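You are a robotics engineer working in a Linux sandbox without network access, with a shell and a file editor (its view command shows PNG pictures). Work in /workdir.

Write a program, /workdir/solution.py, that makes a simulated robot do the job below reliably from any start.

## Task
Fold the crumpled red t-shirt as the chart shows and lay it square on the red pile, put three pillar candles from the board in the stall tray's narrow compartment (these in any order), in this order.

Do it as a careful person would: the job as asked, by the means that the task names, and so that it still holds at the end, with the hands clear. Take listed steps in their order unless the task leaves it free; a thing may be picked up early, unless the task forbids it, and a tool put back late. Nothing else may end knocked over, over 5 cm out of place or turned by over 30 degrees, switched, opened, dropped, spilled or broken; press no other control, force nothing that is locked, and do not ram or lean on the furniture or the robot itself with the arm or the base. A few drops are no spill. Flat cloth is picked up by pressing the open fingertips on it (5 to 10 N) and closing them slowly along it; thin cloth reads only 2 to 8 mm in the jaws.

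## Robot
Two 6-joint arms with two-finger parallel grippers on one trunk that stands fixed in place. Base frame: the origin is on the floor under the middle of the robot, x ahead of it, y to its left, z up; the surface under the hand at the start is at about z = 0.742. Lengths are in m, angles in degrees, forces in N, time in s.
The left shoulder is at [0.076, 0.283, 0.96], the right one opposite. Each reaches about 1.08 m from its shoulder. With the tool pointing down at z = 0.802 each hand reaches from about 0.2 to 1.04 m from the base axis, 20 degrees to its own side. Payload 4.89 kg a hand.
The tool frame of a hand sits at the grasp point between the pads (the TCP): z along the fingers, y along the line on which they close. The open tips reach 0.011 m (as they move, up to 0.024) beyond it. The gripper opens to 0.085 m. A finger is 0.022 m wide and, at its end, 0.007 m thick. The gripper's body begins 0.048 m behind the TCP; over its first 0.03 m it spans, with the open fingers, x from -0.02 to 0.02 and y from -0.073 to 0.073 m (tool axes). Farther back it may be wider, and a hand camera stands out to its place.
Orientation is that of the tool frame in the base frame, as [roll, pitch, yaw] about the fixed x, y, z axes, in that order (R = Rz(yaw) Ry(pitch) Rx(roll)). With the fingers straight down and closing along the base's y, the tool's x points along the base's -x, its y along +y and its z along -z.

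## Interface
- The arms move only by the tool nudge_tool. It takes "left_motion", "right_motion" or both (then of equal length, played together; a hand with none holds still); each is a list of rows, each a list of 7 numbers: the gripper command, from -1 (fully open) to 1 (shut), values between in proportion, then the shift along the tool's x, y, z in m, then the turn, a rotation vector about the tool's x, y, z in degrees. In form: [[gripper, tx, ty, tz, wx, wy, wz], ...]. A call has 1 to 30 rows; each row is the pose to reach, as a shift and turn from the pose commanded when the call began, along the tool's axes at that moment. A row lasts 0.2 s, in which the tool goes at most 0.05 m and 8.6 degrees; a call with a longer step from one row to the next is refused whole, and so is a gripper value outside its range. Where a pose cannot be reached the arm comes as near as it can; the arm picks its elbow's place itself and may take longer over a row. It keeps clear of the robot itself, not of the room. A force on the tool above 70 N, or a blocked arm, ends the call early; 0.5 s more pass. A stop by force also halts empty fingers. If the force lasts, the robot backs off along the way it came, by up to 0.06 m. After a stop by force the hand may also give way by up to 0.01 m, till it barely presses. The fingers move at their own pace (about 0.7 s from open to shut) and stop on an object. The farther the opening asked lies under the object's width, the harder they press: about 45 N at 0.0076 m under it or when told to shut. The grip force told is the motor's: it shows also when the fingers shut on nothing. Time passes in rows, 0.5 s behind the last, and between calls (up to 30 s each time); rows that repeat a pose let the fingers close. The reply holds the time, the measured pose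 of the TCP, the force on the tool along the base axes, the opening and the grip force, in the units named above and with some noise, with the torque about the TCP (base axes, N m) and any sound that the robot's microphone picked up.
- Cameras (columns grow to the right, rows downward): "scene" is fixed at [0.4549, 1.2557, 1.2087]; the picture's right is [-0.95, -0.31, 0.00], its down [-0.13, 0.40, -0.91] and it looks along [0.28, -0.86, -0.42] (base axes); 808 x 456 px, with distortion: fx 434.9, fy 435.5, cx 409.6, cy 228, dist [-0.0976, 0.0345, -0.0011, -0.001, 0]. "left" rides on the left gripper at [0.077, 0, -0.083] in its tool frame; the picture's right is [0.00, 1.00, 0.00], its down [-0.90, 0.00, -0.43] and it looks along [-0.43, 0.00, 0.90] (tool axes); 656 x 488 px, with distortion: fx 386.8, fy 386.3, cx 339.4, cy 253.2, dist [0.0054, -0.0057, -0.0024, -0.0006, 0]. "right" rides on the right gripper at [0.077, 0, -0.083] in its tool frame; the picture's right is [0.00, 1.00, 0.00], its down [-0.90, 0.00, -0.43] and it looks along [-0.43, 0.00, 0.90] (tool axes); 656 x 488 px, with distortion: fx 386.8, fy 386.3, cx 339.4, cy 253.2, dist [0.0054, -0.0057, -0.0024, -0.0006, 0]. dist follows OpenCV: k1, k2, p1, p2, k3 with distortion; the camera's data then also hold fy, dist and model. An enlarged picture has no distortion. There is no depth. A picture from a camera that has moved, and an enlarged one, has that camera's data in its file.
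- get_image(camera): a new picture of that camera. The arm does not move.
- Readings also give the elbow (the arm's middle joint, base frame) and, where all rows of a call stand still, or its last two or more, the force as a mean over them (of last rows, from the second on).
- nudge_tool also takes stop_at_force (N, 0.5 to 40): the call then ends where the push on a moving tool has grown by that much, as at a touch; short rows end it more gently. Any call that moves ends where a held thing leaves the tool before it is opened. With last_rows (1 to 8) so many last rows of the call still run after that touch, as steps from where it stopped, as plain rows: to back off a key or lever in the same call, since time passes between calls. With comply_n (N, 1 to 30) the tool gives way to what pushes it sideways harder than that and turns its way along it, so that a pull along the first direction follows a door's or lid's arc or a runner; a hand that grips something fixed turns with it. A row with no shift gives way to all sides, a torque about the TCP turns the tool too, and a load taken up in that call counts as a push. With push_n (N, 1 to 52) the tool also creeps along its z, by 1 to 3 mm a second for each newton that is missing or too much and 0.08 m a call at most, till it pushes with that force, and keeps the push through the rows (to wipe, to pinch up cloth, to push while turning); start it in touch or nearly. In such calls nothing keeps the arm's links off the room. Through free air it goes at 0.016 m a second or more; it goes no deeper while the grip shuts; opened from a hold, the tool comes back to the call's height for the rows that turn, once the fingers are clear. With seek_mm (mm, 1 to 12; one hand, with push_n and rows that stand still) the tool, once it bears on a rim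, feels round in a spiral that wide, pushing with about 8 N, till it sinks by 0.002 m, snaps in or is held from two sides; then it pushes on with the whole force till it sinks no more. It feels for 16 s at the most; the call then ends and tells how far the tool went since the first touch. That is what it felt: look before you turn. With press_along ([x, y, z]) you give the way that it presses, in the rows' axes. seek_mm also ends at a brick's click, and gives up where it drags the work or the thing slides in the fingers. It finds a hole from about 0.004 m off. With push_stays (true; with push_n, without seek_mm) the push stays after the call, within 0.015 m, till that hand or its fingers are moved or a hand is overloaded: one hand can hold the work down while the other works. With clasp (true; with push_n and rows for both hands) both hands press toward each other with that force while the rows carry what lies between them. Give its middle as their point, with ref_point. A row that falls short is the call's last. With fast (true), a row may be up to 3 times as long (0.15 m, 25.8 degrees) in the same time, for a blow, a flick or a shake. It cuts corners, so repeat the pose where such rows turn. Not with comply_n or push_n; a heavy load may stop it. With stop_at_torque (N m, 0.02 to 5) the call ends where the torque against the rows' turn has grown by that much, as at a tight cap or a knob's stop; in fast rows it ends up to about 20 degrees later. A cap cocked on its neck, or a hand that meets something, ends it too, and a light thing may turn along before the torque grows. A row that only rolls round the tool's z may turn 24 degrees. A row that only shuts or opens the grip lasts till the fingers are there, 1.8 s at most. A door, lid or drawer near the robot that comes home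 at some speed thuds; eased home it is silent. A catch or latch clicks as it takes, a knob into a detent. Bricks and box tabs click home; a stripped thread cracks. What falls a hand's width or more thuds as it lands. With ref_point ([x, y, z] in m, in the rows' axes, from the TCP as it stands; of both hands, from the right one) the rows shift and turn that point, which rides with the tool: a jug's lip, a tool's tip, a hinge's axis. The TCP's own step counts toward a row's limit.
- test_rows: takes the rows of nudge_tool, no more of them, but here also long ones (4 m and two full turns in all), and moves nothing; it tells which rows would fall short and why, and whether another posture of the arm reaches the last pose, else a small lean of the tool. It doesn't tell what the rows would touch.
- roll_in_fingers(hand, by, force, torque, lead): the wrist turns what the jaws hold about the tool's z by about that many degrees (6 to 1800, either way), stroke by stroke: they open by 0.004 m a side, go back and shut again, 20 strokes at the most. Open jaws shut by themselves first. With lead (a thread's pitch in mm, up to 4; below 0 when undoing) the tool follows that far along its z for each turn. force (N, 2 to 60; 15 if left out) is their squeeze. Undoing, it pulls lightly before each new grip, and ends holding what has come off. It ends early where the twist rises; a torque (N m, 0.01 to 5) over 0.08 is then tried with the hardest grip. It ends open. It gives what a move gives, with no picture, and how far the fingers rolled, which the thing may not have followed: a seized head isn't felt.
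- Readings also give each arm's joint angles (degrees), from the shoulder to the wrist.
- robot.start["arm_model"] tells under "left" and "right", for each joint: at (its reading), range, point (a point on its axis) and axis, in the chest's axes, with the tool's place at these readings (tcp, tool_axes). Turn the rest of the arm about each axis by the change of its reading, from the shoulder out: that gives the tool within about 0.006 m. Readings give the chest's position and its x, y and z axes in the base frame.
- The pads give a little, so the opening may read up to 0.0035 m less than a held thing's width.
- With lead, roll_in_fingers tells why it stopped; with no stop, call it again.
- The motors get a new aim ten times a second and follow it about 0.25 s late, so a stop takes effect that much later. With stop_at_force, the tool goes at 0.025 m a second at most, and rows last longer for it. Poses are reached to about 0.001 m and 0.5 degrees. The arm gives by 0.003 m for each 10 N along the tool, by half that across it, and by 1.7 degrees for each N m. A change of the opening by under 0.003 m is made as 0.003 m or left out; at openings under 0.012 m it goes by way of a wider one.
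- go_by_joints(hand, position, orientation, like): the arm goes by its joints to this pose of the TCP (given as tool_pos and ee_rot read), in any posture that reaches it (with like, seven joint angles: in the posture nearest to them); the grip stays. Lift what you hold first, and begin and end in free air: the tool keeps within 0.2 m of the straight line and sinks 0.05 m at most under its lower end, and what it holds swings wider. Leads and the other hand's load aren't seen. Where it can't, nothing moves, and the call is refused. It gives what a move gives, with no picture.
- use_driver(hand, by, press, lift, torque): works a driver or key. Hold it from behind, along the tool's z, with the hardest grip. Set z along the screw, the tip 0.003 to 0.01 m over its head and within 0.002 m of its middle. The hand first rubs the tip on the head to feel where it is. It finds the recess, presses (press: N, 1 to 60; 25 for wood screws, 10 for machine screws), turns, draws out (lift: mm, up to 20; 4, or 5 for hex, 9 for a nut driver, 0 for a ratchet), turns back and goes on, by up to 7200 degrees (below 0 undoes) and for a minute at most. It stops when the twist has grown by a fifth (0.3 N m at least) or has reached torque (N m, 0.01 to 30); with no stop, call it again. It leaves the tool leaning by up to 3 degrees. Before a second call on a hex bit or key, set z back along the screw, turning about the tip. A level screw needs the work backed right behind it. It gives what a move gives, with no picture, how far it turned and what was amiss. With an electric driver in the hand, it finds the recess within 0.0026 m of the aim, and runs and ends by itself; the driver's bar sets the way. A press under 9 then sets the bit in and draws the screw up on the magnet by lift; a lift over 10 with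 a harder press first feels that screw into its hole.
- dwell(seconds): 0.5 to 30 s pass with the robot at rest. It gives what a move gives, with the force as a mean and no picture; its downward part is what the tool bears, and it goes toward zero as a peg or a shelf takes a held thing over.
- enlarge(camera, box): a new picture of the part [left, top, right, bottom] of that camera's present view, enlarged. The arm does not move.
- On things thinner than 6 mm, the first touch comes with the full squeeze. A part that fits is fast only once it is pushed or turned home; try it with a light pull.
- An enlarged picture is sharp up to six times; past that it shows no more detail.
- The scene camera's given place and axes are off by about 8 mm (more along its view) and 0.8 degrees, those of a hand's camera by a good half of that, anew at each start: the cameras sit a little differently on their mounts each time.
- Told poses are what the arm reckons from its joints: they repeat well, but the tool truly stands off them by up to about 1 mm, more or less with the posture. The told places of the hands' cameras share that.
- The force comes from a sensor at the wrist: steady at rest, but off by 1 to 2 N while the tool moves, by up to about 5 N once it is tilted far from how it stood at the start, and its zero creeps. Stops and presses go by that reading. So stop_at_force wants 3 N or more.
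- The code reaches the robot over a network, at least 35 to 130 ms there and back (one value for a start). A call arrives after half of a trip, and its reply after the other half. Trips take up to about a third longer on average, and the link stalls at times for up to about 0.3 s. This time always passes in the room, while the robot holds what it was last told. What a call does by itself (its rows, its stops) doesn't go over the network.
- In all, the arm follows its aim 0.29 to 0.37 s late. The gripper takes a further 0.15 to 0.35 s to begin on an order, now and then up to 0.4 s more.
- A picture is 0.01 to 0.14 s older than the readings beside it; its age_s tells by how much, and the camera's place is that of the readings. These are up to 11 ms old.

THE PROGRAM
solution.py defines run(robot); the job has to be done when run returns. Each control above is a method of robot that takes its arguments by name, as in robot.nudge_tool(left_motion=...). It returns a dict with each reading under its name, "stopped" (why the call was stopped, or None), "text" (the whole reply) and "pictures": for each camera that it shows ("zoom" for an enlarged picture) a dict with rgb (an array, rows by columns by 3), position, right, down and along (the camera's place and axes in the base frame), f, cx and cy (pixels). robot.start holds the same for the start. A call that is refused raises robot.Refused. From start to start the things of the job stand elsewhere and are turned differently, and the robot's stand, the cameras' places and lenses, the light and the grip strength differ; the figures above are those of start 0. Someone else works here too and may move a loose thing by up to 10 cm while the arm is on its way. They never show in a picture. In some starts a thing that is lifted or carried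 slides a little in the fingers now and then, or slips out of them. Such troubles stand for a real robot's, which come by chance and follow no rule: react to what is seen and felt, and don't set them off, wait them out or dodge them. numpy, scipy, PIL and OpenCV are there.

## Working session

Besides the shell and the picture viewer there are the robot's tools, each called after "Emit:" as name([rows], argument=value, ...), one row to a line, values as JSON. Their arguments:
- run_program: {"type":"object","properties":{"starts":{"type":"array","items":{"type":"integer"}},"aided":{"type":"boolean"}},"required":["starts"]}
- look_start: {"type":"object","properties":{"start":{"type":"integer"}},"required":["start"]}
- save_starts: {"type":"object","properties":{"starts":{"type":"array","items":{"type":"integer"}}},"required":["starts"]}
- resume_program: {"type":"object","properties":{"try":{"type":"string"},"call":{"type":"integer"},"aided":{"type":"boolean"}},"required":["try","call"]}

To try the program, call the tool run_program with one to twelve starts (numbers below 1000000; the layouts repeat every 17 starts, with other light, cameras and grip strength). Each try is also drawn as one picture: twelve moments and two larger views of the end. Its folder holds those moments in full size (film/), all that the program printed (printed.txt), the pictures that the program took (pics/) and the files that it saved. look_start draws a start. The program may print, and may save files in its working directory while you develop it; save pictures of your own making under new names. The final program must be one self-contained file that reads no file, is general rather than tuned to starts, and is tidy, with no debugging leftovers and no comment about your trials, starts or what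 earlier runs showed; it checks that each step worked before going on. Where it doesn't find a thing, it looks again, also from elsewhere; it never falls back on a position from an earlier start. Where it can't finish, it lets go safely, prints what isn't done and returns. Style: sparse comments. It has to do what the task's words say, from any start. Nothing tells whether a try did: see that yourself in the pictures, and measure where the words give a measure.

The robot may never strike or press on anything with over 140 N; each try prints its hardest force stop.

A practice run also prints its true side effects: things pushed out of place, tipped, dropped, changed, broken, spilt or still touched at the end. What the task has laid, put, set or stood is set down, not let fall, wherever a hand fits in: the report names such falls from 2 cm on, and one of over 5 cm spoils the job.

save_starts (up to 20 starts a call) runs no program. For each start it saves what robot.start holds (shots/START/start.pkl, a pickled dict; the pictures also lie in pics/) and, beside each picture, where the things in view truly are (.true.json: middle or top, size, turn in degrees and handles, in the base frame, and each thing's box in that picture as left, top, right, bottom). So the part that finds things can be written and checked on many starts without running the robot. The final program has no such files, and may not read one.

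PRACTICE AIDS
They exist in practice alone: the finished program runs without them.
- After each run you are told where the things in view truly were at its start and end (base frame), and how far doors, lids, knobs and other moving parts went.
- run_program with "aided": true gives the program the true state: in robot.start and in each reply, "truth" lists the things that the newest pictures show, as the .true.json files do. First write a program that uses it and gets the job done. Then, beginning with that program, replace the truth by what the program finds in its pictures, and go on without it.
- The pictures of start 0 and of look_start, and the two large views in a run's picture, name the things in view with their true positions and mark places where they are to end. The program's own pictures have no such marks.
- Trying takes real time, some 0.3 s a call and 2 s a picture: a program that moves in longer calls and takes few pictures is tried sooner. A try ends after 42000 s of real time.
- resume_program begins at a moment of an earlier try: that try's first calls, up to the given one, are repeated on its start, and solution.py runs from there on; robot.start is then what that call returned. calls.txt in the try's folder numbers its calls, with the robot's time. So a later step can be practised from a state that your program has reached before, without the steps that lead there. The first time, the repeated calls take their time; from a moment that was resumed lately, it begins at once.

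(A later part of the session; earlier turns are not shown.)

View /tmp/a.png

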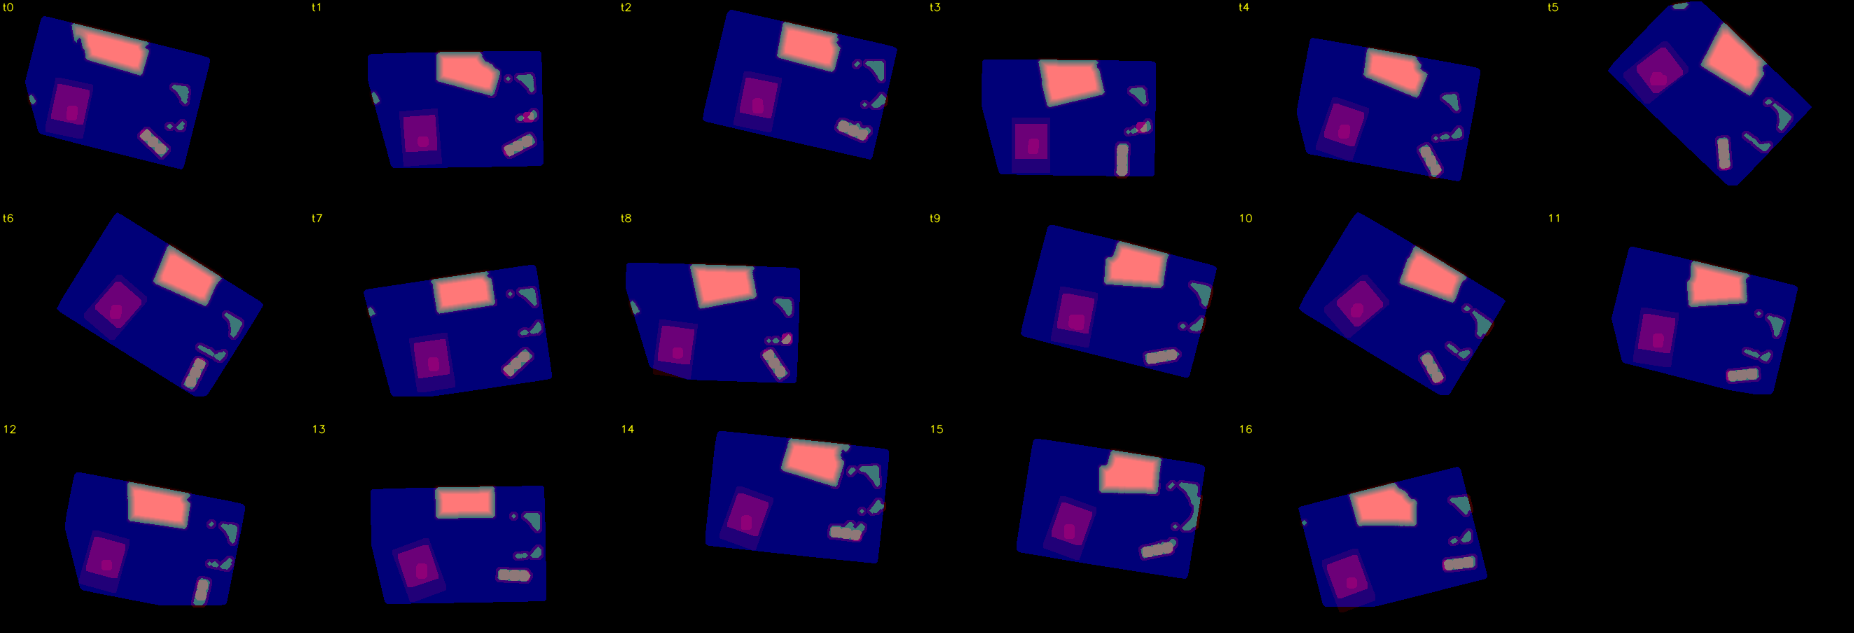

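```bash
cd /workdir && ls . src dev runs | head -120 && wc -l src/*.py dev/*.py && cat src/10_geometry.py src/20_views.py
```

```text
.:
dev
pics
runs
shots
solution.py
src
start0

dev:
__pycache__
base.py
benches.py
debug.py
fitarm.py
fitarm2.py
fitarm3.py
geo.py
load.py
plans.py
sheet.py
truth.py

runs:
002_start0
003_start3
004_start3
005_start20
005_start3
005_start37
006_start20
006_start3
006_start37
007_start37
008_start37
009_start37
010_start37
011_start37
012_start37
013_start37
014_start37
015_start37
016_start37
017_start37
018_start37
019_start37
020_start37
021_start37
022_start37
023_start37
024_start37
025_start37
026_start37
027_start37
028_start37
029_start37
030_start37
031_start37
032_start37
033_start37
034_start0
034_start20
034_start3
034_start37
035_start0
035_start1
035_start2
035_start3
035_start4
035_start5
035_start6
035_start7
035_start8
036_start0
036_start1
036_start2
036_start3
036_start4
036_start5
036_start6
036_start7
036_start8
037_start10
037_start11
037_start12
037_start13
037_start14
037_start15
037_start16
037_start9

src:
10_geometry.py
20_views.py
30_arms.py
40_scene.py
  151 src/10_geometry.py
  118 src/20_views.py
   69 src/30_arms.py
  139 src/40_scene.py
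  161 dev/base.py
   12 dev/benches.py
   38 dev/debug.py
   14 dev/fitarm.py
   37 dev/fitarm2.py
   28 dev/fitarm3.py
   32 dev/geo.py
   19 dev/load.py
   23 dev/plans.py
   26 dev/sheet.py
    9 dev/truth.py
  876 total
"""Fold the red t-shirt, lay it on the pile, then stand three candles in the stall tray.

The chart's folds are made with the shirt face up: sides, sleeves and hem are tucked
under, so the packet has collar and print on top without being turned over.
"""
import itertools
from collections import namedtuple

import cv2
import numpy as np
from scipy import ndimage, optimize
from scipy.spatial.transform import Rotation

LEFT, RIGHT = HANDS = ('left', 'right')
OTHER = {LEFT: RIGHT, RIGHT: LEFT}
SIDE = {LEFT: 1.0, RIGHT: -1.0}
ARM_BASE = {hand: np.array([0.06, 0.42 * SIDE[hand], 0.96]) for hand in HANDS}
UP = np.array([0.0, 0.0, 1.0])
TIP = 0.024  # shut fingertips beyond the TCP
FULL_OPEN = 0.085

Pose = namedtuple('Pose', 'tip R')


class Setback(Exception):
    """A step did not work."""


# ---------------------------------------------------------------- geometry

def length(v):
    return np.linalg.norm(v, axis=-1)


def unit(v):
    v = np.asarray(v, float)
    return v / (length(v)[..., None] + 1e-12)


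def dot(a, b):
    return (a * b).sum(-1)


def toward(degrees):
    return np.stack([np.cos(np.radians(degrees)), np.sin(np.radians(degrees))], -1)


def bearing(v):
    return np.degrees(np.arctan2(v[..., 1], v[..., 0]))


def wrap(degrees, period=360):
    return (degrees + period / 2) % period - period / 2


def at_height(xy, z):
    xy = np.asarray(xy, float)[..., :2]
    return np.concatenate([xy, np.zeros_like(xy[..., :1]) + np.asarray(z)[..., None]], -1)


def turned(rotvec):
    rotvec = np.asarray(rotvec, float)
    matrices = Rotation.from_rotvec(rotvec.reshape(-1, 3), degrees=True).as_matrix()
    return matrices.reshape(rotvec.shape + (3,))


def turn_between(R0, R1):
    return Rotation.from_matrix(R0.T @ R1).as_rotvec(degrees=True)


def tool(yaw, ahead=0.0, aside=0.0):
    """Fingers down, closing across `yaw`, their tips leaning ahead along it and to its left."""
    yaw, ahead, aside = np.broadcast_arrays(yaw, ahead, aside)
    lean = turned(np.stack([aside, -ahead, 0 * yaw], -1))
    return turned(yaw[..., None] * UP) @ lean @ np.diag([-1.0, 1.0, -1.0])


class Place(namedtuple('Place', 'xy heading')):
    """A frame on the table; its own coordinates are (ahead, left)."""

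    def point(self, ahead, left=0.0):
        return (self.xy + np.asarray(ahead)[..., None] * toward(self.heading)
                + np.asarray(left)[..., None] * toward(self.heading + 90))

    def local(self, xy):
        offset = np.asarray(xy)[..., :2] - self.xy
        return dot(offset, toward(self.heading)), dot(offset, toward(self.heading + 90))

    def shifted(self, ahead, left=0.0, turn=0.0):
        return Place(self.point(ahead, left), self.heading + turn)


# ---------------------------------------------------------------- arm model

BALL_RADII = np.array([0.02, 0.045, 0.025, 0.025, 0.028, 0.04, 0.042, 0.048,
                       0.045, 0.08, 0.066, 0.054, 0.054, 0.054, 0.054, 0.08])


def posture(hand, pose):
    """Azimuth, reach and height of the wrist, then its pitch, bend and roll."""
    x, y, z = np.moveaxis(pose.R, -1, 0)
    wrist = pose.tip - 0.266 * z - ARM_BASE[hand]
    offset = np.arcsin(0.134 / np.maximum(length(wrist[..., :2]), 0.134))
    azimuth = bearing(wrist) + SIDE[hand] * np.degrees(offset)
    out, across = at_height(toward(azimuth), 0), at_height(toward(azimuth + 90), 0)
    link = unit(np.cross(z, across))
    wrist = wrist - 0.1 * link
    angles = np.degrees([np.arctan2(link[..., 2], dot(link, out)),
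                         np.arcsin(np.clip(dot(z, across), -1, 1)),
                         np.arctan2(dot(link, y), -dot(link, x))])
    return np.stack([azimuth, dot(wrist, out), wrist[..., 2], *angles], -1)


def pose_of(hand, q):
    out, across = at_height(toward(q[0]), 0), at_height(toward(q[0] + 90), 0)
    (cp, sp), (cb, sb), (cr, sr) = toward(q[3:])
    link = cp * out + sp * UP
    z = cb * np.cross(across, link) + sb * across
    x = -cr * link - sr * np.cross(z, link)
    wrist = ARM_BASE[hand] + q[1] * out + q[2] * UP - 0.134 * SIDE[hand] * across
    return Pose(wrist + 0.1 * link + 0.266 * z, np.stack([x, np.cross(z, x), z], 1))


def arm_shape(hand, pose):
    """Balls that cover hand and forearm, and how far the arm is from its own limits."""
    azimuth, reach, height, pitch, bend, roll = np.moveaxis(posture(hand, pose), -1, 0)
    x, y, z = np.moveaxis(pose.R, -1, 0)
    base, tip = ARM_BASE[hand], pose.tip + 0 * z
    inward = at_height(toward(azimuth - 90 * SIDE[hand]), 0)
    span = np.hypot(reach, height)
    bent = np.clip(span, 0.05, 0.8169)
    rise = np.arctan2(height, reach) + np.arccos((0.027 + bent ** 2) / (0.85 * bent) - 1e-4)
    elbow = base + 0.425 * at_height(np.cos(rise)[..., None] * toward(azimuth), np.sin(rise))
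    wrist = base + at_height(reach[..., None] * toward(azimuth), height)
    body = tip - 0.079 * z
    balls = np.stack([tip - 0.022 * z, body, body + 0.04 * y, body - 0.04 * y,
                      tip - 0.114 * z + 0.082 * x, tip - 0.144 * z, tip - 0.204 * z, tip - 0.28 * z,
                      wrist + 0.134 * inward, wrist + 0.07 * inward, wrist - 0.02 * inward,
                      *[wrist + f * (elbow - wrist) for f in (0.2, 0.4, 0.6, 0.8)],
                      elbow + 0.12 * inward], -2)
    off_stand = length(np.maximum(balls[..., :11, ::2] - (0.2, 0.8), 0)).min(-1) - 0.06
    margin = np.minimum.reduce([0.809 - span, span - 0.21, reach - 0.08, off_stand,
                                length(tip - 0.266 * z - base) - 0.3,
                                (165 - abs(roll)) / 500, (65 - abs(bend)) / 500,
                                (85 - abs(pitch - 40)) / 500])
    return balls, margin


def arms_gap(balls, others):
    apart = length(balls[..., :, None, :] - others[..., None, :, :])
    return (apart - BALL_RADII[:, None] - BALL_RADII).min((-1, -2))


# ---------------------------------------------------------------- pictures

class Grid:
    """Square cells about a place; rows run ahead and columns to the left."""

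    def __init__(self, place, ahead, left, cell):
        self.place, self.cell = place.shifted(-ahead, -left), cell
        self.shape = round(2 * ahead / cell) + 1, round(2 * left / cell) + 1
        self.xy = self.place.point(*np.indices(self.shape) * cell)

    def index(self, xy):
        return np.stack(self.place.local(xy)) / self.cell

    def sample(self, image, xy):
        index = self.index(xy)
        values = ndimage.map_coordinates(image, index.reshape(2, -1), float, 1, 'nearest')
        return values.reshape(index.shape[1:])

    def depth(self, mask):
        """Distance to the mask's outline, positive inside."""
        inside, outside = (ndimage.distance_transform_edt(m) for m in (mask, ~mask))
        return self.cell * np.where(mask, inside - 0.5, 0.5 - outside)

    def outline(self, mask):
        contours = cv2.findContours(mask.astype(np.uint8), cv2.RETR_EXTERNAL, cv2.CHAIN_APPROX_NONE)[0]
        columns, rows = max(contours, key=len)[:, 0].T
        return self.xy[rows, columns]


Colours = namedtuple('Colours', 'shown light warm table wood red')


class View:
    """A hand camera's picture; `mount` corrects its place and `tint` makes the table grey."""

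    def __init__(self, picture, mount=np.zeros(6), tint=np.ones(3)):
        self.rgb, self.tint = picture['rgb'], tint
        self.K = np.array([[picture['f'], 0, picture['cx']],
                           [0, picture.get('fy', picture['f']), picture['cy']], [0, 0, 1]])
        self.dist = np.array(picture.get('dist', np.zeros(5)), float)
        axes = np.stack([picture['right'], picture['down'], picture['along']], 1)
        self.eye = picture['position'] + axes @ mount[:3]
        self.axes = axes @ turned(mount[3:])

    def project(self, points):
        x, y, z = np.moveaxis((points - self.eye) @ self.axes, -1, 0)
        x, y = x / np.maximum(z, 1e-3), y / np.maximum(z, 1e-3)
        r2 = x * x + y * y
        k1, k2, p1, p2, k3 = self.dist
        gain = 1 + r2 * (k1 + r2 * (k2 + r2 * k3))
        bent = np.stack([x * gain + 2 * p1 * x * y + p2 * (r2 + 2 * x * x),
                         y * gain + 2 * p2 * x * y + p1 * (r2 + 2 * y * y)], -1)
        return np.where(r2[..., None] < 2, bent * self.K.diagonal()[:2] + self.K[:2, 2], -1e3)

    def bearings(self, pixels):
        flat = cv2.undistortPoints(np.array(pixels, float).reshape(-1, 1, 2), self.K, self.dist)
        return unit(at_height(flat[:, 0], 1))

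    def shows(self, points):
        """Inside the picture and clear of the nearly shut fingers."""
        u, v = np.moveaxis(self.project(points), -1, 0)
        rows, columns = self.rgb.shape[:2]
        fingers = (v > 0.565 * rows) & (abs(u - self.K[0, 2]) < 0.17 * columns)
        return (u > 1) & (u < columns - 2) & (v > 1) & (v < 0.74 * rows) & ~fingers

    def colours(self, points):
        pixels = self.project(points).astype(np.float32)
        smooth = cv2.GaussianBlur(self.rgb.astype(np.float32), (0, 0), 0.6)
        r, g, b = np.moveaxis((cv2.remap(smooth, pixels, None, cv2.INTER_LINEAR) + 4) / self.tint, -1, 0)
        warm, blue, shown = np.log(r / g), np.log(b / g), self.shows(points)
        return Colours(shown, g, warm,
                       shown & (abs(warm) < 0.035) & (abs(blue) < 0.04) & (g > 65) & (g < 240),
                       shown & (warm > 0.08) & (blue < -0.1) & (warm < -2.2 * blue) & (g > 30),
                       shown & (warm > 0.4) & (warm > -2.2 * blue) & (r > 30))


def table_tint(pictures):
    """The commonest tint among the bright pixels."""
    pixels = np.concatenate([cv2.blur(p['rgb'], (5, 5))[::4, ::4].reshape(-1, 3) for p in pictures]) + 4.0
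    bright = pixels[pixels[:, 1] > max(125, np.median(pixels[:, 1]))]
    tints = bright / bright[:, 1:2]
    tint = np.median(tints, 0)
    return np.median(tints[length(tints - tint) < 0.03], 0)


def fit_mounts(shots):
    """Correct both cameras' mounts so that rays to matched features meet."""
    sift, seen = cv2.SIFT_create(contrastThreshold=0.015), []
    for hand, picture in shots:
        view = View(picture)
        keys, codes = sift.detectAndCompute(cv2.cvtColor(view.rgb, cv2.COLOR_RGB2GRAY), None)
        if len(keys) > 20:
            rays = view.bearings(np.array([key.pt for key in keys]) - 0.25)
            keep = view.shows(view.eye + rays @ view.axes.T)
            seen.append((HANDS.index(hand), view, rays[keep], codes[keep]))
    pairs = []
    for a, b in itertools.combinations(seen, 2):
        matches = [(m[0].queryIdx, m[0].trainIdx) for m in cv2.BFMatcher().knnMatch(a[3], b[3], k=2)
                   if len(m) == 2 and m[0].distance < 0.75 * m[1].distance]
        if len(matches) >= 6:
            pairs.append([(s[0], s[1], s[2][list(picks)]) for s, picks in zip((a, b), zip(*matches))])
    spread = np.array([0.004] * 3 + [0.4] * 3)

    def misses(x, scale):
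        mounts, errors = x.reshape(2, 6) * spread, [x]
        for pair in pairs:
            a, b = (rays @ (view.axes @ turned(mounts[i, 3:])).T for i, view, rays in pair)
            base = unit(np.subtract(*(view.eye + view.axes @ mounts[i, :3] for i, view, _ in pair)))
            miss = np.cross(a, b) @ base / np.hypot(length(np.cross(a, base)), length(np.cross(b, base)))
            errors.append(np.tanh(miss / scale))
        return np.concatenate(errors)

    x = np.zeros(12)
    for scale in (0.015, 0.005, 0.0015):
        x = optimize.least_squares(misses, x, args=(scale,), max_nfev=20).x
    return dict(zip(HANDS, x.reshape(2, 6) * spread))
```

```bash
cd /workdir && cat src/30_arms.py src/40_scene.py
```

```text
# ---------------------------------------------------------------- moving

Step = namedtuple('Step', 'path opening speed rows', defaults=((), None, 0.2, 1))


def blend(a, b, share):
    return Pose(a.tip + share * (b.tip - a.tip), a.R @ turned(share * turn_between(a.R, b.R)))


def moved(poses, shift):
    return {hand: Pose(pose.tip + shift, pose.R) for hand, pose in poses.items()}


class Arms:
    def __init__(self, robot):
        self.robot, self.reading = robot, robot.start
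        self.opening = {hand: self.width(hand) for hand in HANDS}

    def pose(self, hand):
        R = Rotation.from_euler('xyz', self.reading[hand + '_ee_rot'], degrees=True).as_matrix()
        return Pose(self.reading[hand + '_tool_pos'] + TIP * R[:, 2], R)

    def poses(self, hands=HANDS):
        return {hand: self.pose(hand) for hand in hands}

    def width(self, hand):
        return self.reading[hand + '_gripper_width']

    def motion(self, rows):
        motion = {}
        for hand, now in self.poses(rows[0][0]).items():
            motion[hand + '_motion'] = [
                [float(np.clip(1 - 2 * opening[hand] / FULL_OPEN, -1, 1))]
                + (now.R.T @ (poses[hand].tip - TIP * poses[hand].R[:, 2] - now.tip) + TIP * UP).tolist()
                + turn_between(now.R, poses[hand].R).tolist() for poses, opening in rows]
        return motion

    def reaches(self, path):
        picks = np.unique(np.linspace(0, len(path) - 1, 30).round().astype(int))
        reply = self.robot.test_rows(**self.motion([(path[i], self.opening) for i in picks]))
        return 'fall short' not in reply['text']

    def move(self, hands, *steps, **options):
        """Play the steps; tell whether a touch that was asked for ended them."""
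        rows, poses, opening = [], self.poses(hands), self.opening
        for step in steps:
            if step.opening is not None:
                opening = {**opening, **dict.fromkeys(hands, step.opening)}
            path = [poses] + [{**poses, **stop} for stop in step.path or [{}]]
            times = np.cumsum([0] + [
                1e-6 + max(max(length(b[h].tip - a[h].tip) / step.speed,
                               length(turn_between(a[h].R, b[h].R)) / (190 * step.speed)) for h in hands)
                for a, b in zip(path, path[1:])])
            count = max(step.rows, int(np.ceil(times[-1] / 0.2)))
            for at in np.interp(np.linspace(0, times[-1], count + 1)[1:], times, range(len(path))):
                i = min(int(at), len(path) - 2)
                rows.append(({h: blend(path[i][h], path[i + 1][h], at - i) for h in hands}, opening))
            poses = path[-1]
        for i in range(0, len(rows), 30):
            self.reading = self.robot.nudge_tool(**self.motion(rows[i:i + 30]), **options)
            self.opening = rows[i:i + 30][-1][1]
            stopped = self.reading['stopped']
            if stopped and 'stop_at_force' in options:
                return True
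            if stopped or 'out of reach' in self.reading['text']:
                raise Setback(stopped or 'a pose was out of reach')
        return False


# ---------------------------------------------------------------- things on the table

TRAY_HALF = (0.182, 0.122)
TRAY_RIM = 0.022
TRAY_FLOOR = 0.006
COMPARTMENT = -0.144  # ahead of the tray's middle
PILE_TOP = 0.047
CANDLE_RADIUS = 0.0235
CANDLE_HEIGHT = 0.075
BOARD_TOP = 0.009

Box = namedtuple('Box', 'place ahead left')
Stall = namedtuple('Stall', 'tray pile')


def tidy(mask, cells=1):
    return ndimage.binary_opening(ndimage.binary_closing(mask, iterations=cells), iterations=cells)


def blob(mask, weight):
    """The connected part of the mask that holds the most weight."""
    labels, count = ndimage.label(mask)
    sums = ndimage.sum(weight, labels, np.arange(1, count + 1))
    return labels == 1 + np.argmax(sums) if count and max(sums) > 0 else np.zeros_like(mask)


def outside(box, xy):
    ahead, left = box.place.local(xy)
    return np.maximum(abs(ahead) - box.ahead, abs(left) - box.left)


def fit_box(outline, heading=None):
    """The box along most of an outline; it heads along its longer side unless told."""
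    middle, size, angle = cv2.minAreaRect(np.float32(outline))
    if heading is None:
        heading = angle + 90 * (size[1] > size[0])
    quarters = round((heading - angle) / 90)
    start = [*middle, angle + 90 * quarters, *np.roll(size, quarters) / 2]
    x = optimize.least_squares(lambda x: outside(Box(Place(x[:2], x[2]), *x[3:]), outline), start,
                               loss='soft_l1', f_scale=0.001, x_scale=[1, 1, 400, 1, 1]).x
    return Box(Place(x[:2], x[2]), *x[3:])


def agreed(views, grid, z, test):
    """The cells where most of the views that show them pass the test."""
    colours = [view.colours(at_height(grid.xy, z)) for view in views]
    return sum(test(c).astype(int) for c in colours) > 0.5 * sum(c.shown.astype(int) for c in colours)


def find_stall(views, grid, table_z, on_table):
    def filled(z, test):
        return ndimage.binary_fill_holes(tidy(agreed(views, grid, table_z + z, test), 2))

    wood = agreed(views, grid, table_z + TRAY_RIM, lambda c: c.wood)
    solid = filled(0.002, lambda c: c.wood | c.red) & filled(TRAY_RIM, lambda c: c.wood | c.red)
    tray = blob(tidy(solid & on_table, 3), wood)
    pile = tray & filled(0.03, lambda c: c.red) & filled(0.04, lambda c: c.red)
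    if pile.sum() * grid.cell ** 2 < 0.03:
        return None
    box = fit_box(grid.outline(tray))
    if length(np.subtract(box[1:], TRAY_HALF)) > 0.006 + 2 * grid.cell:
        return None
    place = box.place
    if place.local(grid.xy[pile].mean(0))[0] < 0:
        place = place.shifted(0, 0, 180)
    place = Place(place.xy, wrap(place.heading))
    return Stall(place, fit_box(grid.outline(pile), place.heading))


def find_candles(view, grid, top_z):
    """Middles of the bright discs of a candle's width at this height."""
    colours = view.colours(at_height(grid.xy, top_z))
    white = np.float32(np.log(colours.light) - abs(colours.warm - 0.06))
    contrasts = []
    for spoke in toward(np.arange(0, 360, 15)) / grid.cell:
        inner, outer = (ndimage.shift(white, -spoke * radius, order=1, mode='nearest')
                        for radius in (CANDLE_RADIUS - 0.0055, CANDLE_RADIUS + 0.003))
        contrasts.append(np.clip(inner - outer, -0.12, 0.12) / 0.12)
    table = np.median(colours.light[colours.table]) if colours.table.any() else 150
    score = np.mean(contrasts, 0) * (ndimage.median_filter(colours.light, 7) > min(1.13 * table, 238))
    score[grid.depth(colours.shown) < CANDLE_RADIUS] = 0
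    labels, count = ndimage.label(score > 0.7)
    return [np.average(grid.xy[labels == i], 0, score[labels == i] - 0.7)
            for i in range(1, count + 1) if score[labels == i].max() > 0.8]


class Bench:
    """What is known of the table: its top, what stands on it and how high."""

    def __init__(self, views, z):
        self.z = z
        self.grid = grid = Grid(Place(np.array([0.85, 0.1]), 0), 0.75, 1.1, 0.005)
        free = np.any([tidy(view.colours(at_height(grid.xy, z)).table, 2) for view in views], 0)
        self.free = free = blob(free, free)
        if not free.any():
            raise Setback('the table was not found')
        corners = cv2.convexHull(np.int32(np.argwhere(free)[:, ::-1]))
        self.edge = grid.depth(cv2.fillConvexPoly(np.zeros(grid.shape, np.uint8), corners, 1) > 0)
        self.stall = find_stall(views, grid, z, self.edge > -0.08)
        if self.stall is None:
            raise Setback('the stall tray was not found')
        things = (self.edge > 0) & ~free & (outside(Box(self.stall.tray, *TRAY_HALF), grid.xy) > 0.015)
        red = agreed(views, grid, z + 0.02, lambda c: c.red) & things
        shirt = blob(red, red)
        if not shirt.any():
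            raise Setback('the shirt was not found')
        self.shirt = grid.xy[shirt].mean(0)
        things = ndimage.binary_opening(things & (grid.depth(ndimage.binary_fill_holes(shirt)) < -0.015),
                                        iterations=1)
        self.things = tidy(ndimage.binary_fill_holes(tidy(things, 4) | things), 3) & ~free
        fine = Grid(Place(np.array([0.7, 0.0]), 0), 0.5, 0.8, 0.0025)
        self.candles = []
        for xy in itertools.chain(*(find_candles(view, fine, z + BOARD_TOP + CANDLE_HEIGHT) for view in views)):
            if self.inside(xy) > 0 and all(length(xy - other) > CANDLE_RADIUS for other in self.candles):
                self.candles.append(xy)
        beyond_shirt = length(grid.xy - self.shirt) > 0.21
        for xy in self.candles:
            beyond_shirt &= length(grid.xy - xy) > 0.09
        self.relief = np.where(beyond_shirt, np.clip(2.5 * grid.depth(self.things), 0, 0.3), 0.04 * self.things)
        self.update()

    def update(self):
        grid = self.grid
        heights = np.maximum.reduce(
            [self.relief, TRAY_RIM * (outside(Box(self.stall.tray, *TRAY_HALF), grid.xy) < 0),
             (PILE_TOP + 0.025) * (outside(self.stall.pile, grid.xy) < 0)]
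            + [0.095 * (length(grid.xy - xy) < CANDLE_RADIUS) for xy in self.candles])
        self.heights = self.z + ndimage.maximum_filter(heights, 7)
        self.room = -grid.depth(self.things | (heights == 0.095))

    def inside(self, xy):
        return self.grid.sample(self.edge, xy)

    def clear(self, xy, tray=True):
        """Distance to the nearest thing on the table."""
        room = self.grid.sample(self.room, xy)
        return np.minimum(room, outside(Box(self.stall.tray, *TRAY_HALF), xy)) if tray else room
```

```bash
cd /workdir && cat dev/debug.py dev/load.py dev/benches.py dev/sheet.py; cat /tmp/exp.py
```

```text
import sys, os, pickle, time
np.set_printoptions(precision=3, suppress=True, linewidth=200)
class Spy:
    """logs calls and saves pictures"""
    def __init__(s, robot):
        sys.stdout = open('log.txt', 'w', buffering=1)
        s.r, s.Refused, s.start, s.n, s.t0, s.truth = robot, robot.Refused, robot.start, 0, time.time(), {}
        if 'left_tool_pos' not in s.start: s.start = robot.dwell(seconds=.5)
        s.last = s.start
        s.k = int(os.getcwd().split('start')[-1])
        global SPY; SPY = s
    def where(s):
        f = sys._getframe(2); out = []
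        while f and f.f_code.co_name != 'run':
            if f.f_code.co_name[0] != '<': out.append(f.f_code.co_name)
            f = f.f_back
        return [o for o in out[::-1] if o not in ('move', 'picture', 'look', 'attempt', 'traced')]
    def save(s, tag, **d):
        s.n += 1; pickle.dump(dict(d, tag=tag), open(f'p{s.n:03d}.pkl', 'wb')); return s.n
    def __getattr__(s, name):
        def call(**kw):
            r = getattr(s.r, name)(**kw); w = s.where()
            if name in ('get_image', 'enlarge'):
                p = next(iter(r['pictures'].values()))
                n = s.save('/'.join(w[-2:]), **p, truth=r.get('truth'), cam=kw['camera'], reading={k: v for k, v in s.last.items() if k[:4] in ('left', 'righ')})
                t = [t for t in r.get('truth') or [] if t['name'] == 'red t-shirt']
                for x in r.get('truth') or []: s.truth[x['name']] = x
                print('pic', n, kw['camera'], '/'.join(w), t and {k: t[0].get(k) for k in ('own_corners', 'neck', 'top_z')})
            elif name == 'test_rows':
                if 'short' in r['text']: print('TEST', '/'.join(w), r['text'][:400])
            else:
                s.last = r
                print(f"  [{'/'.join(w[-3:])}] t={r['time']} real={time.time()-s.t0:.0f}", *[f"{h[0]}: p={r[h+'_tool_pos']} F={r.get(h+'_mean force', r[h+'_ft_force'])} w={r[h+'_gripper_width']}" for h in HANDS if h + '_motion' in kw],
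                      *[l[:150] for l in r['text'].split('\n') if not l.startswith(('time', 'left_', 'right_', 'chest', 'left joints', 'right joints'))])
            return r
        return call
import glob,pickle,sys,os,time,re,json
for _f in sorted(glob.glob('/workdir/src/*.py')): exec(compile(open(_f).read(),_f,'exec'))
np.set_printoptions(precision=4, suppress=True, linewidth=200)
def pics(run): return [pickle.load(open(f,'rb')) for f in sorted(glob.glob(run+'/p[0-9]*.pkl'))]
def runs(*pat): return sorted([r for p in pat for r in glob.glob(f'/workdir/runs/{p}'+('' if '_' in p else '_*'))],key=lambda r:int(r.split('start')[-1]))
def truth(P):
    T={}
    for p in P:
        for t in p.get('truth') or []:
            L=T.setdefault(t['name'],[]); k=t.get('centre',t.get('top'))
            if not any(np.allclose(k,u.get('centre',u.get('top')),atol=.003) for u in L): L.append(t)
    return T
def sheet(ims,cols,f='/tmp/a.png'):
    H=max(i.shape[0] for i in ims); W=max(i.shape[1] for i in ims)
    ims=[np.pad(np.clip(i,0,255).astype(np.uint8),((0,H-i.shape[0]),(0,W-i.shape[1]),(0,0))) for i in ims]
    while len(ims)%cols: ims.append(ims[0]*0)
    cv2.imwrite(f,np.vstack([np.hstack(ims[j:j+cols]) for j in range(0,len(ims),cols)])[:,:,::-1])
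def upright(im,label=''):
    im=np.ascontiguousarray(np.clip(im,0,255)[::-1,::-1].astype(np.uint8)); cv2.putText(im,str(label),(3,15),0,.5,(255,255,0),1,cv2.LINE_AA); return im
exec(open('/workdir/dev/load.py').read())
M=pickle.load(open('/tmp/mounts.pkl','rb')); ims=[]; B={}
for run in runs('036','037'):
    P=pics(run); T=truth(P); zt=T['pillar candle'][0]['foot_top_z'][0]-.009
    tint={h:table_tint([p for p in P if p['cam']==h]) for h in HANDS}
    V=[View(p,M[run][p['cam']],tint[p['cam']]) for p in P]
    t0=time.time(); b=Bench(V,zt); B[int(run.split('start')[-1])]=b.__dict__
    tcs=np.array([c['centre'][:2] for c in T['pillar candle']])
    print(run[-7:],round(time.time()-t0,1),[int(length(tcs-x).min()*1e3) for x in b.candles])
    ims.append(upright(np.dstack([(b.heights-zt)*1500,b.things*120,(b.edge>0)*120]),run[-2:]))
pickle.dump(B,open('/tmp/benches.pkl','wb'))
sheet([cv2.resize(i,None,fx=.7,fy=.7) for i in ims],6)
import sys,glob,pickle,cv2,numpy as np,os,re
# sheet.py RUNPREFIX cols width [ids or tag regex]
runs=sorted(glob.glob(f'/workdir/runs/{sys.argv[1]}' + ('' if '_' in sys.argv[1] else '_*')),key=lambda r:int(r.split('start')[-1]))
cols=int(sys.argv[2]); W=int(sys.argv[3]); H=int(W*float(os.environ.get("ASP",.66)))
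sel=sys.argv[4:]
ims=[]
for run in runs:
  fs=sorted(glob.glob(run+'/p[0-9]*.pkl'))
  for j,f in enumerate(fs):
    p=pickle.load(open(f,'rb')); n=int(os.path.basename(f)[1:4])
    if sel and not any((int(s) in (n,j-len(fs))) if re.fullmatch(r'-?\d+',s) else re.search(s,p.get('tag','')) for s in sel): continue
    im=p['rgb'][:,:,::-1]
    if im.shape[1]==808 and 'CROP' in os.environ:
        x0,y0,x1,y1=map(int,os.environ['CROP'].split(',')); im=im[y0:y1,x0:x1]
    if 'box' in p:
        im=im.copy(); x0,x1,y0,y1=p['box']; r=(x1-x0)/im.shape[0]
        for x in np.arange(np.ceil(x0*10)/10,x1,.1):
            cv2.putText(im,'%.1f'%x,(2,int((x1-x)/r)),0,.5,(255,255,0),1)
            for y in np.arange(np.ceil(y0*10)/10,y1,.1):
                cv2.drawMarker(im,(int((y1-y)/r),int((x1-x)/r)),(255,255,0),0,7)
                cv2.putText(im,'%.1f'%y,(int((y1-y)/r)-10,im.shape[0]-4),0,.5,(255,255,0),1)
    k=min(W/im.shape[1],H/im.shape[0]); im=cv2.resize(im,None,fx=k,fy=k,interpolation=cv2.INTER_AREA)[:H,:W]
    c=np.zeros((H,W,3),np.uint8); c[:im.shape[0],:im.shape[1]]=im
    cv2.putText(c,run.split('start')[-1]+':'+str(n)+' '+p.get('tag',''),(5,16),0,.5,(0,255,255),1,cv2.LINE_AA); ims.append(c)
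while len(ims)%cols: ims.append(c*0)
cv2.imwrite('/tmp/a.png',np.vstack([np.hstack(ims[j:j+cols]) for j in range(0,len(ims),cols)]))
def run(robot):
    robot=Spy(robot); a=Arms(robot)
    s=a.poses()
    def go(G):
        q0={h:posture(h,a.pose(h)) for h in G}; q1={h:posture(h,G[h]) for h in G}
        print({h:arm_shape(h,G[h])[1] for h in G})
        a.move(list(G),Step([{h:pose_of(h,q0[h]+f*(q1[h]-q0[h])) for h in G} for f in np.linspace(0,1,12)[1:]],.015,.22),Step(rows=2))
        for h in G: robot.get_image(camera=h)
    mid=(s[LEFT].tip[1]+s[RIGHT].tip[1])/2
    Y={LEFT:.24+.7*(mid+.1),RIGHT:-.22+.5*(mid+.1)}
    go({h:Pose(np.array([.52,Y[h],1.25]),tool(0,-8)) for h in HANDS})
    go({h:Pose(np.array([.6,Y[h],1.25]),tool(0,20)) for h in HANDS})
    go({h:Pose(np.array([.66,Y[h],1.18]),tool(-75*SIDE[h],5,15*SIDE[h])) for h in HANDS})
    go({h:Pose(np.array([.66,Y[h],1.18]),tool(75*SIDE[h],-5,-15*SIDE[h])) for h in HANDS})
```

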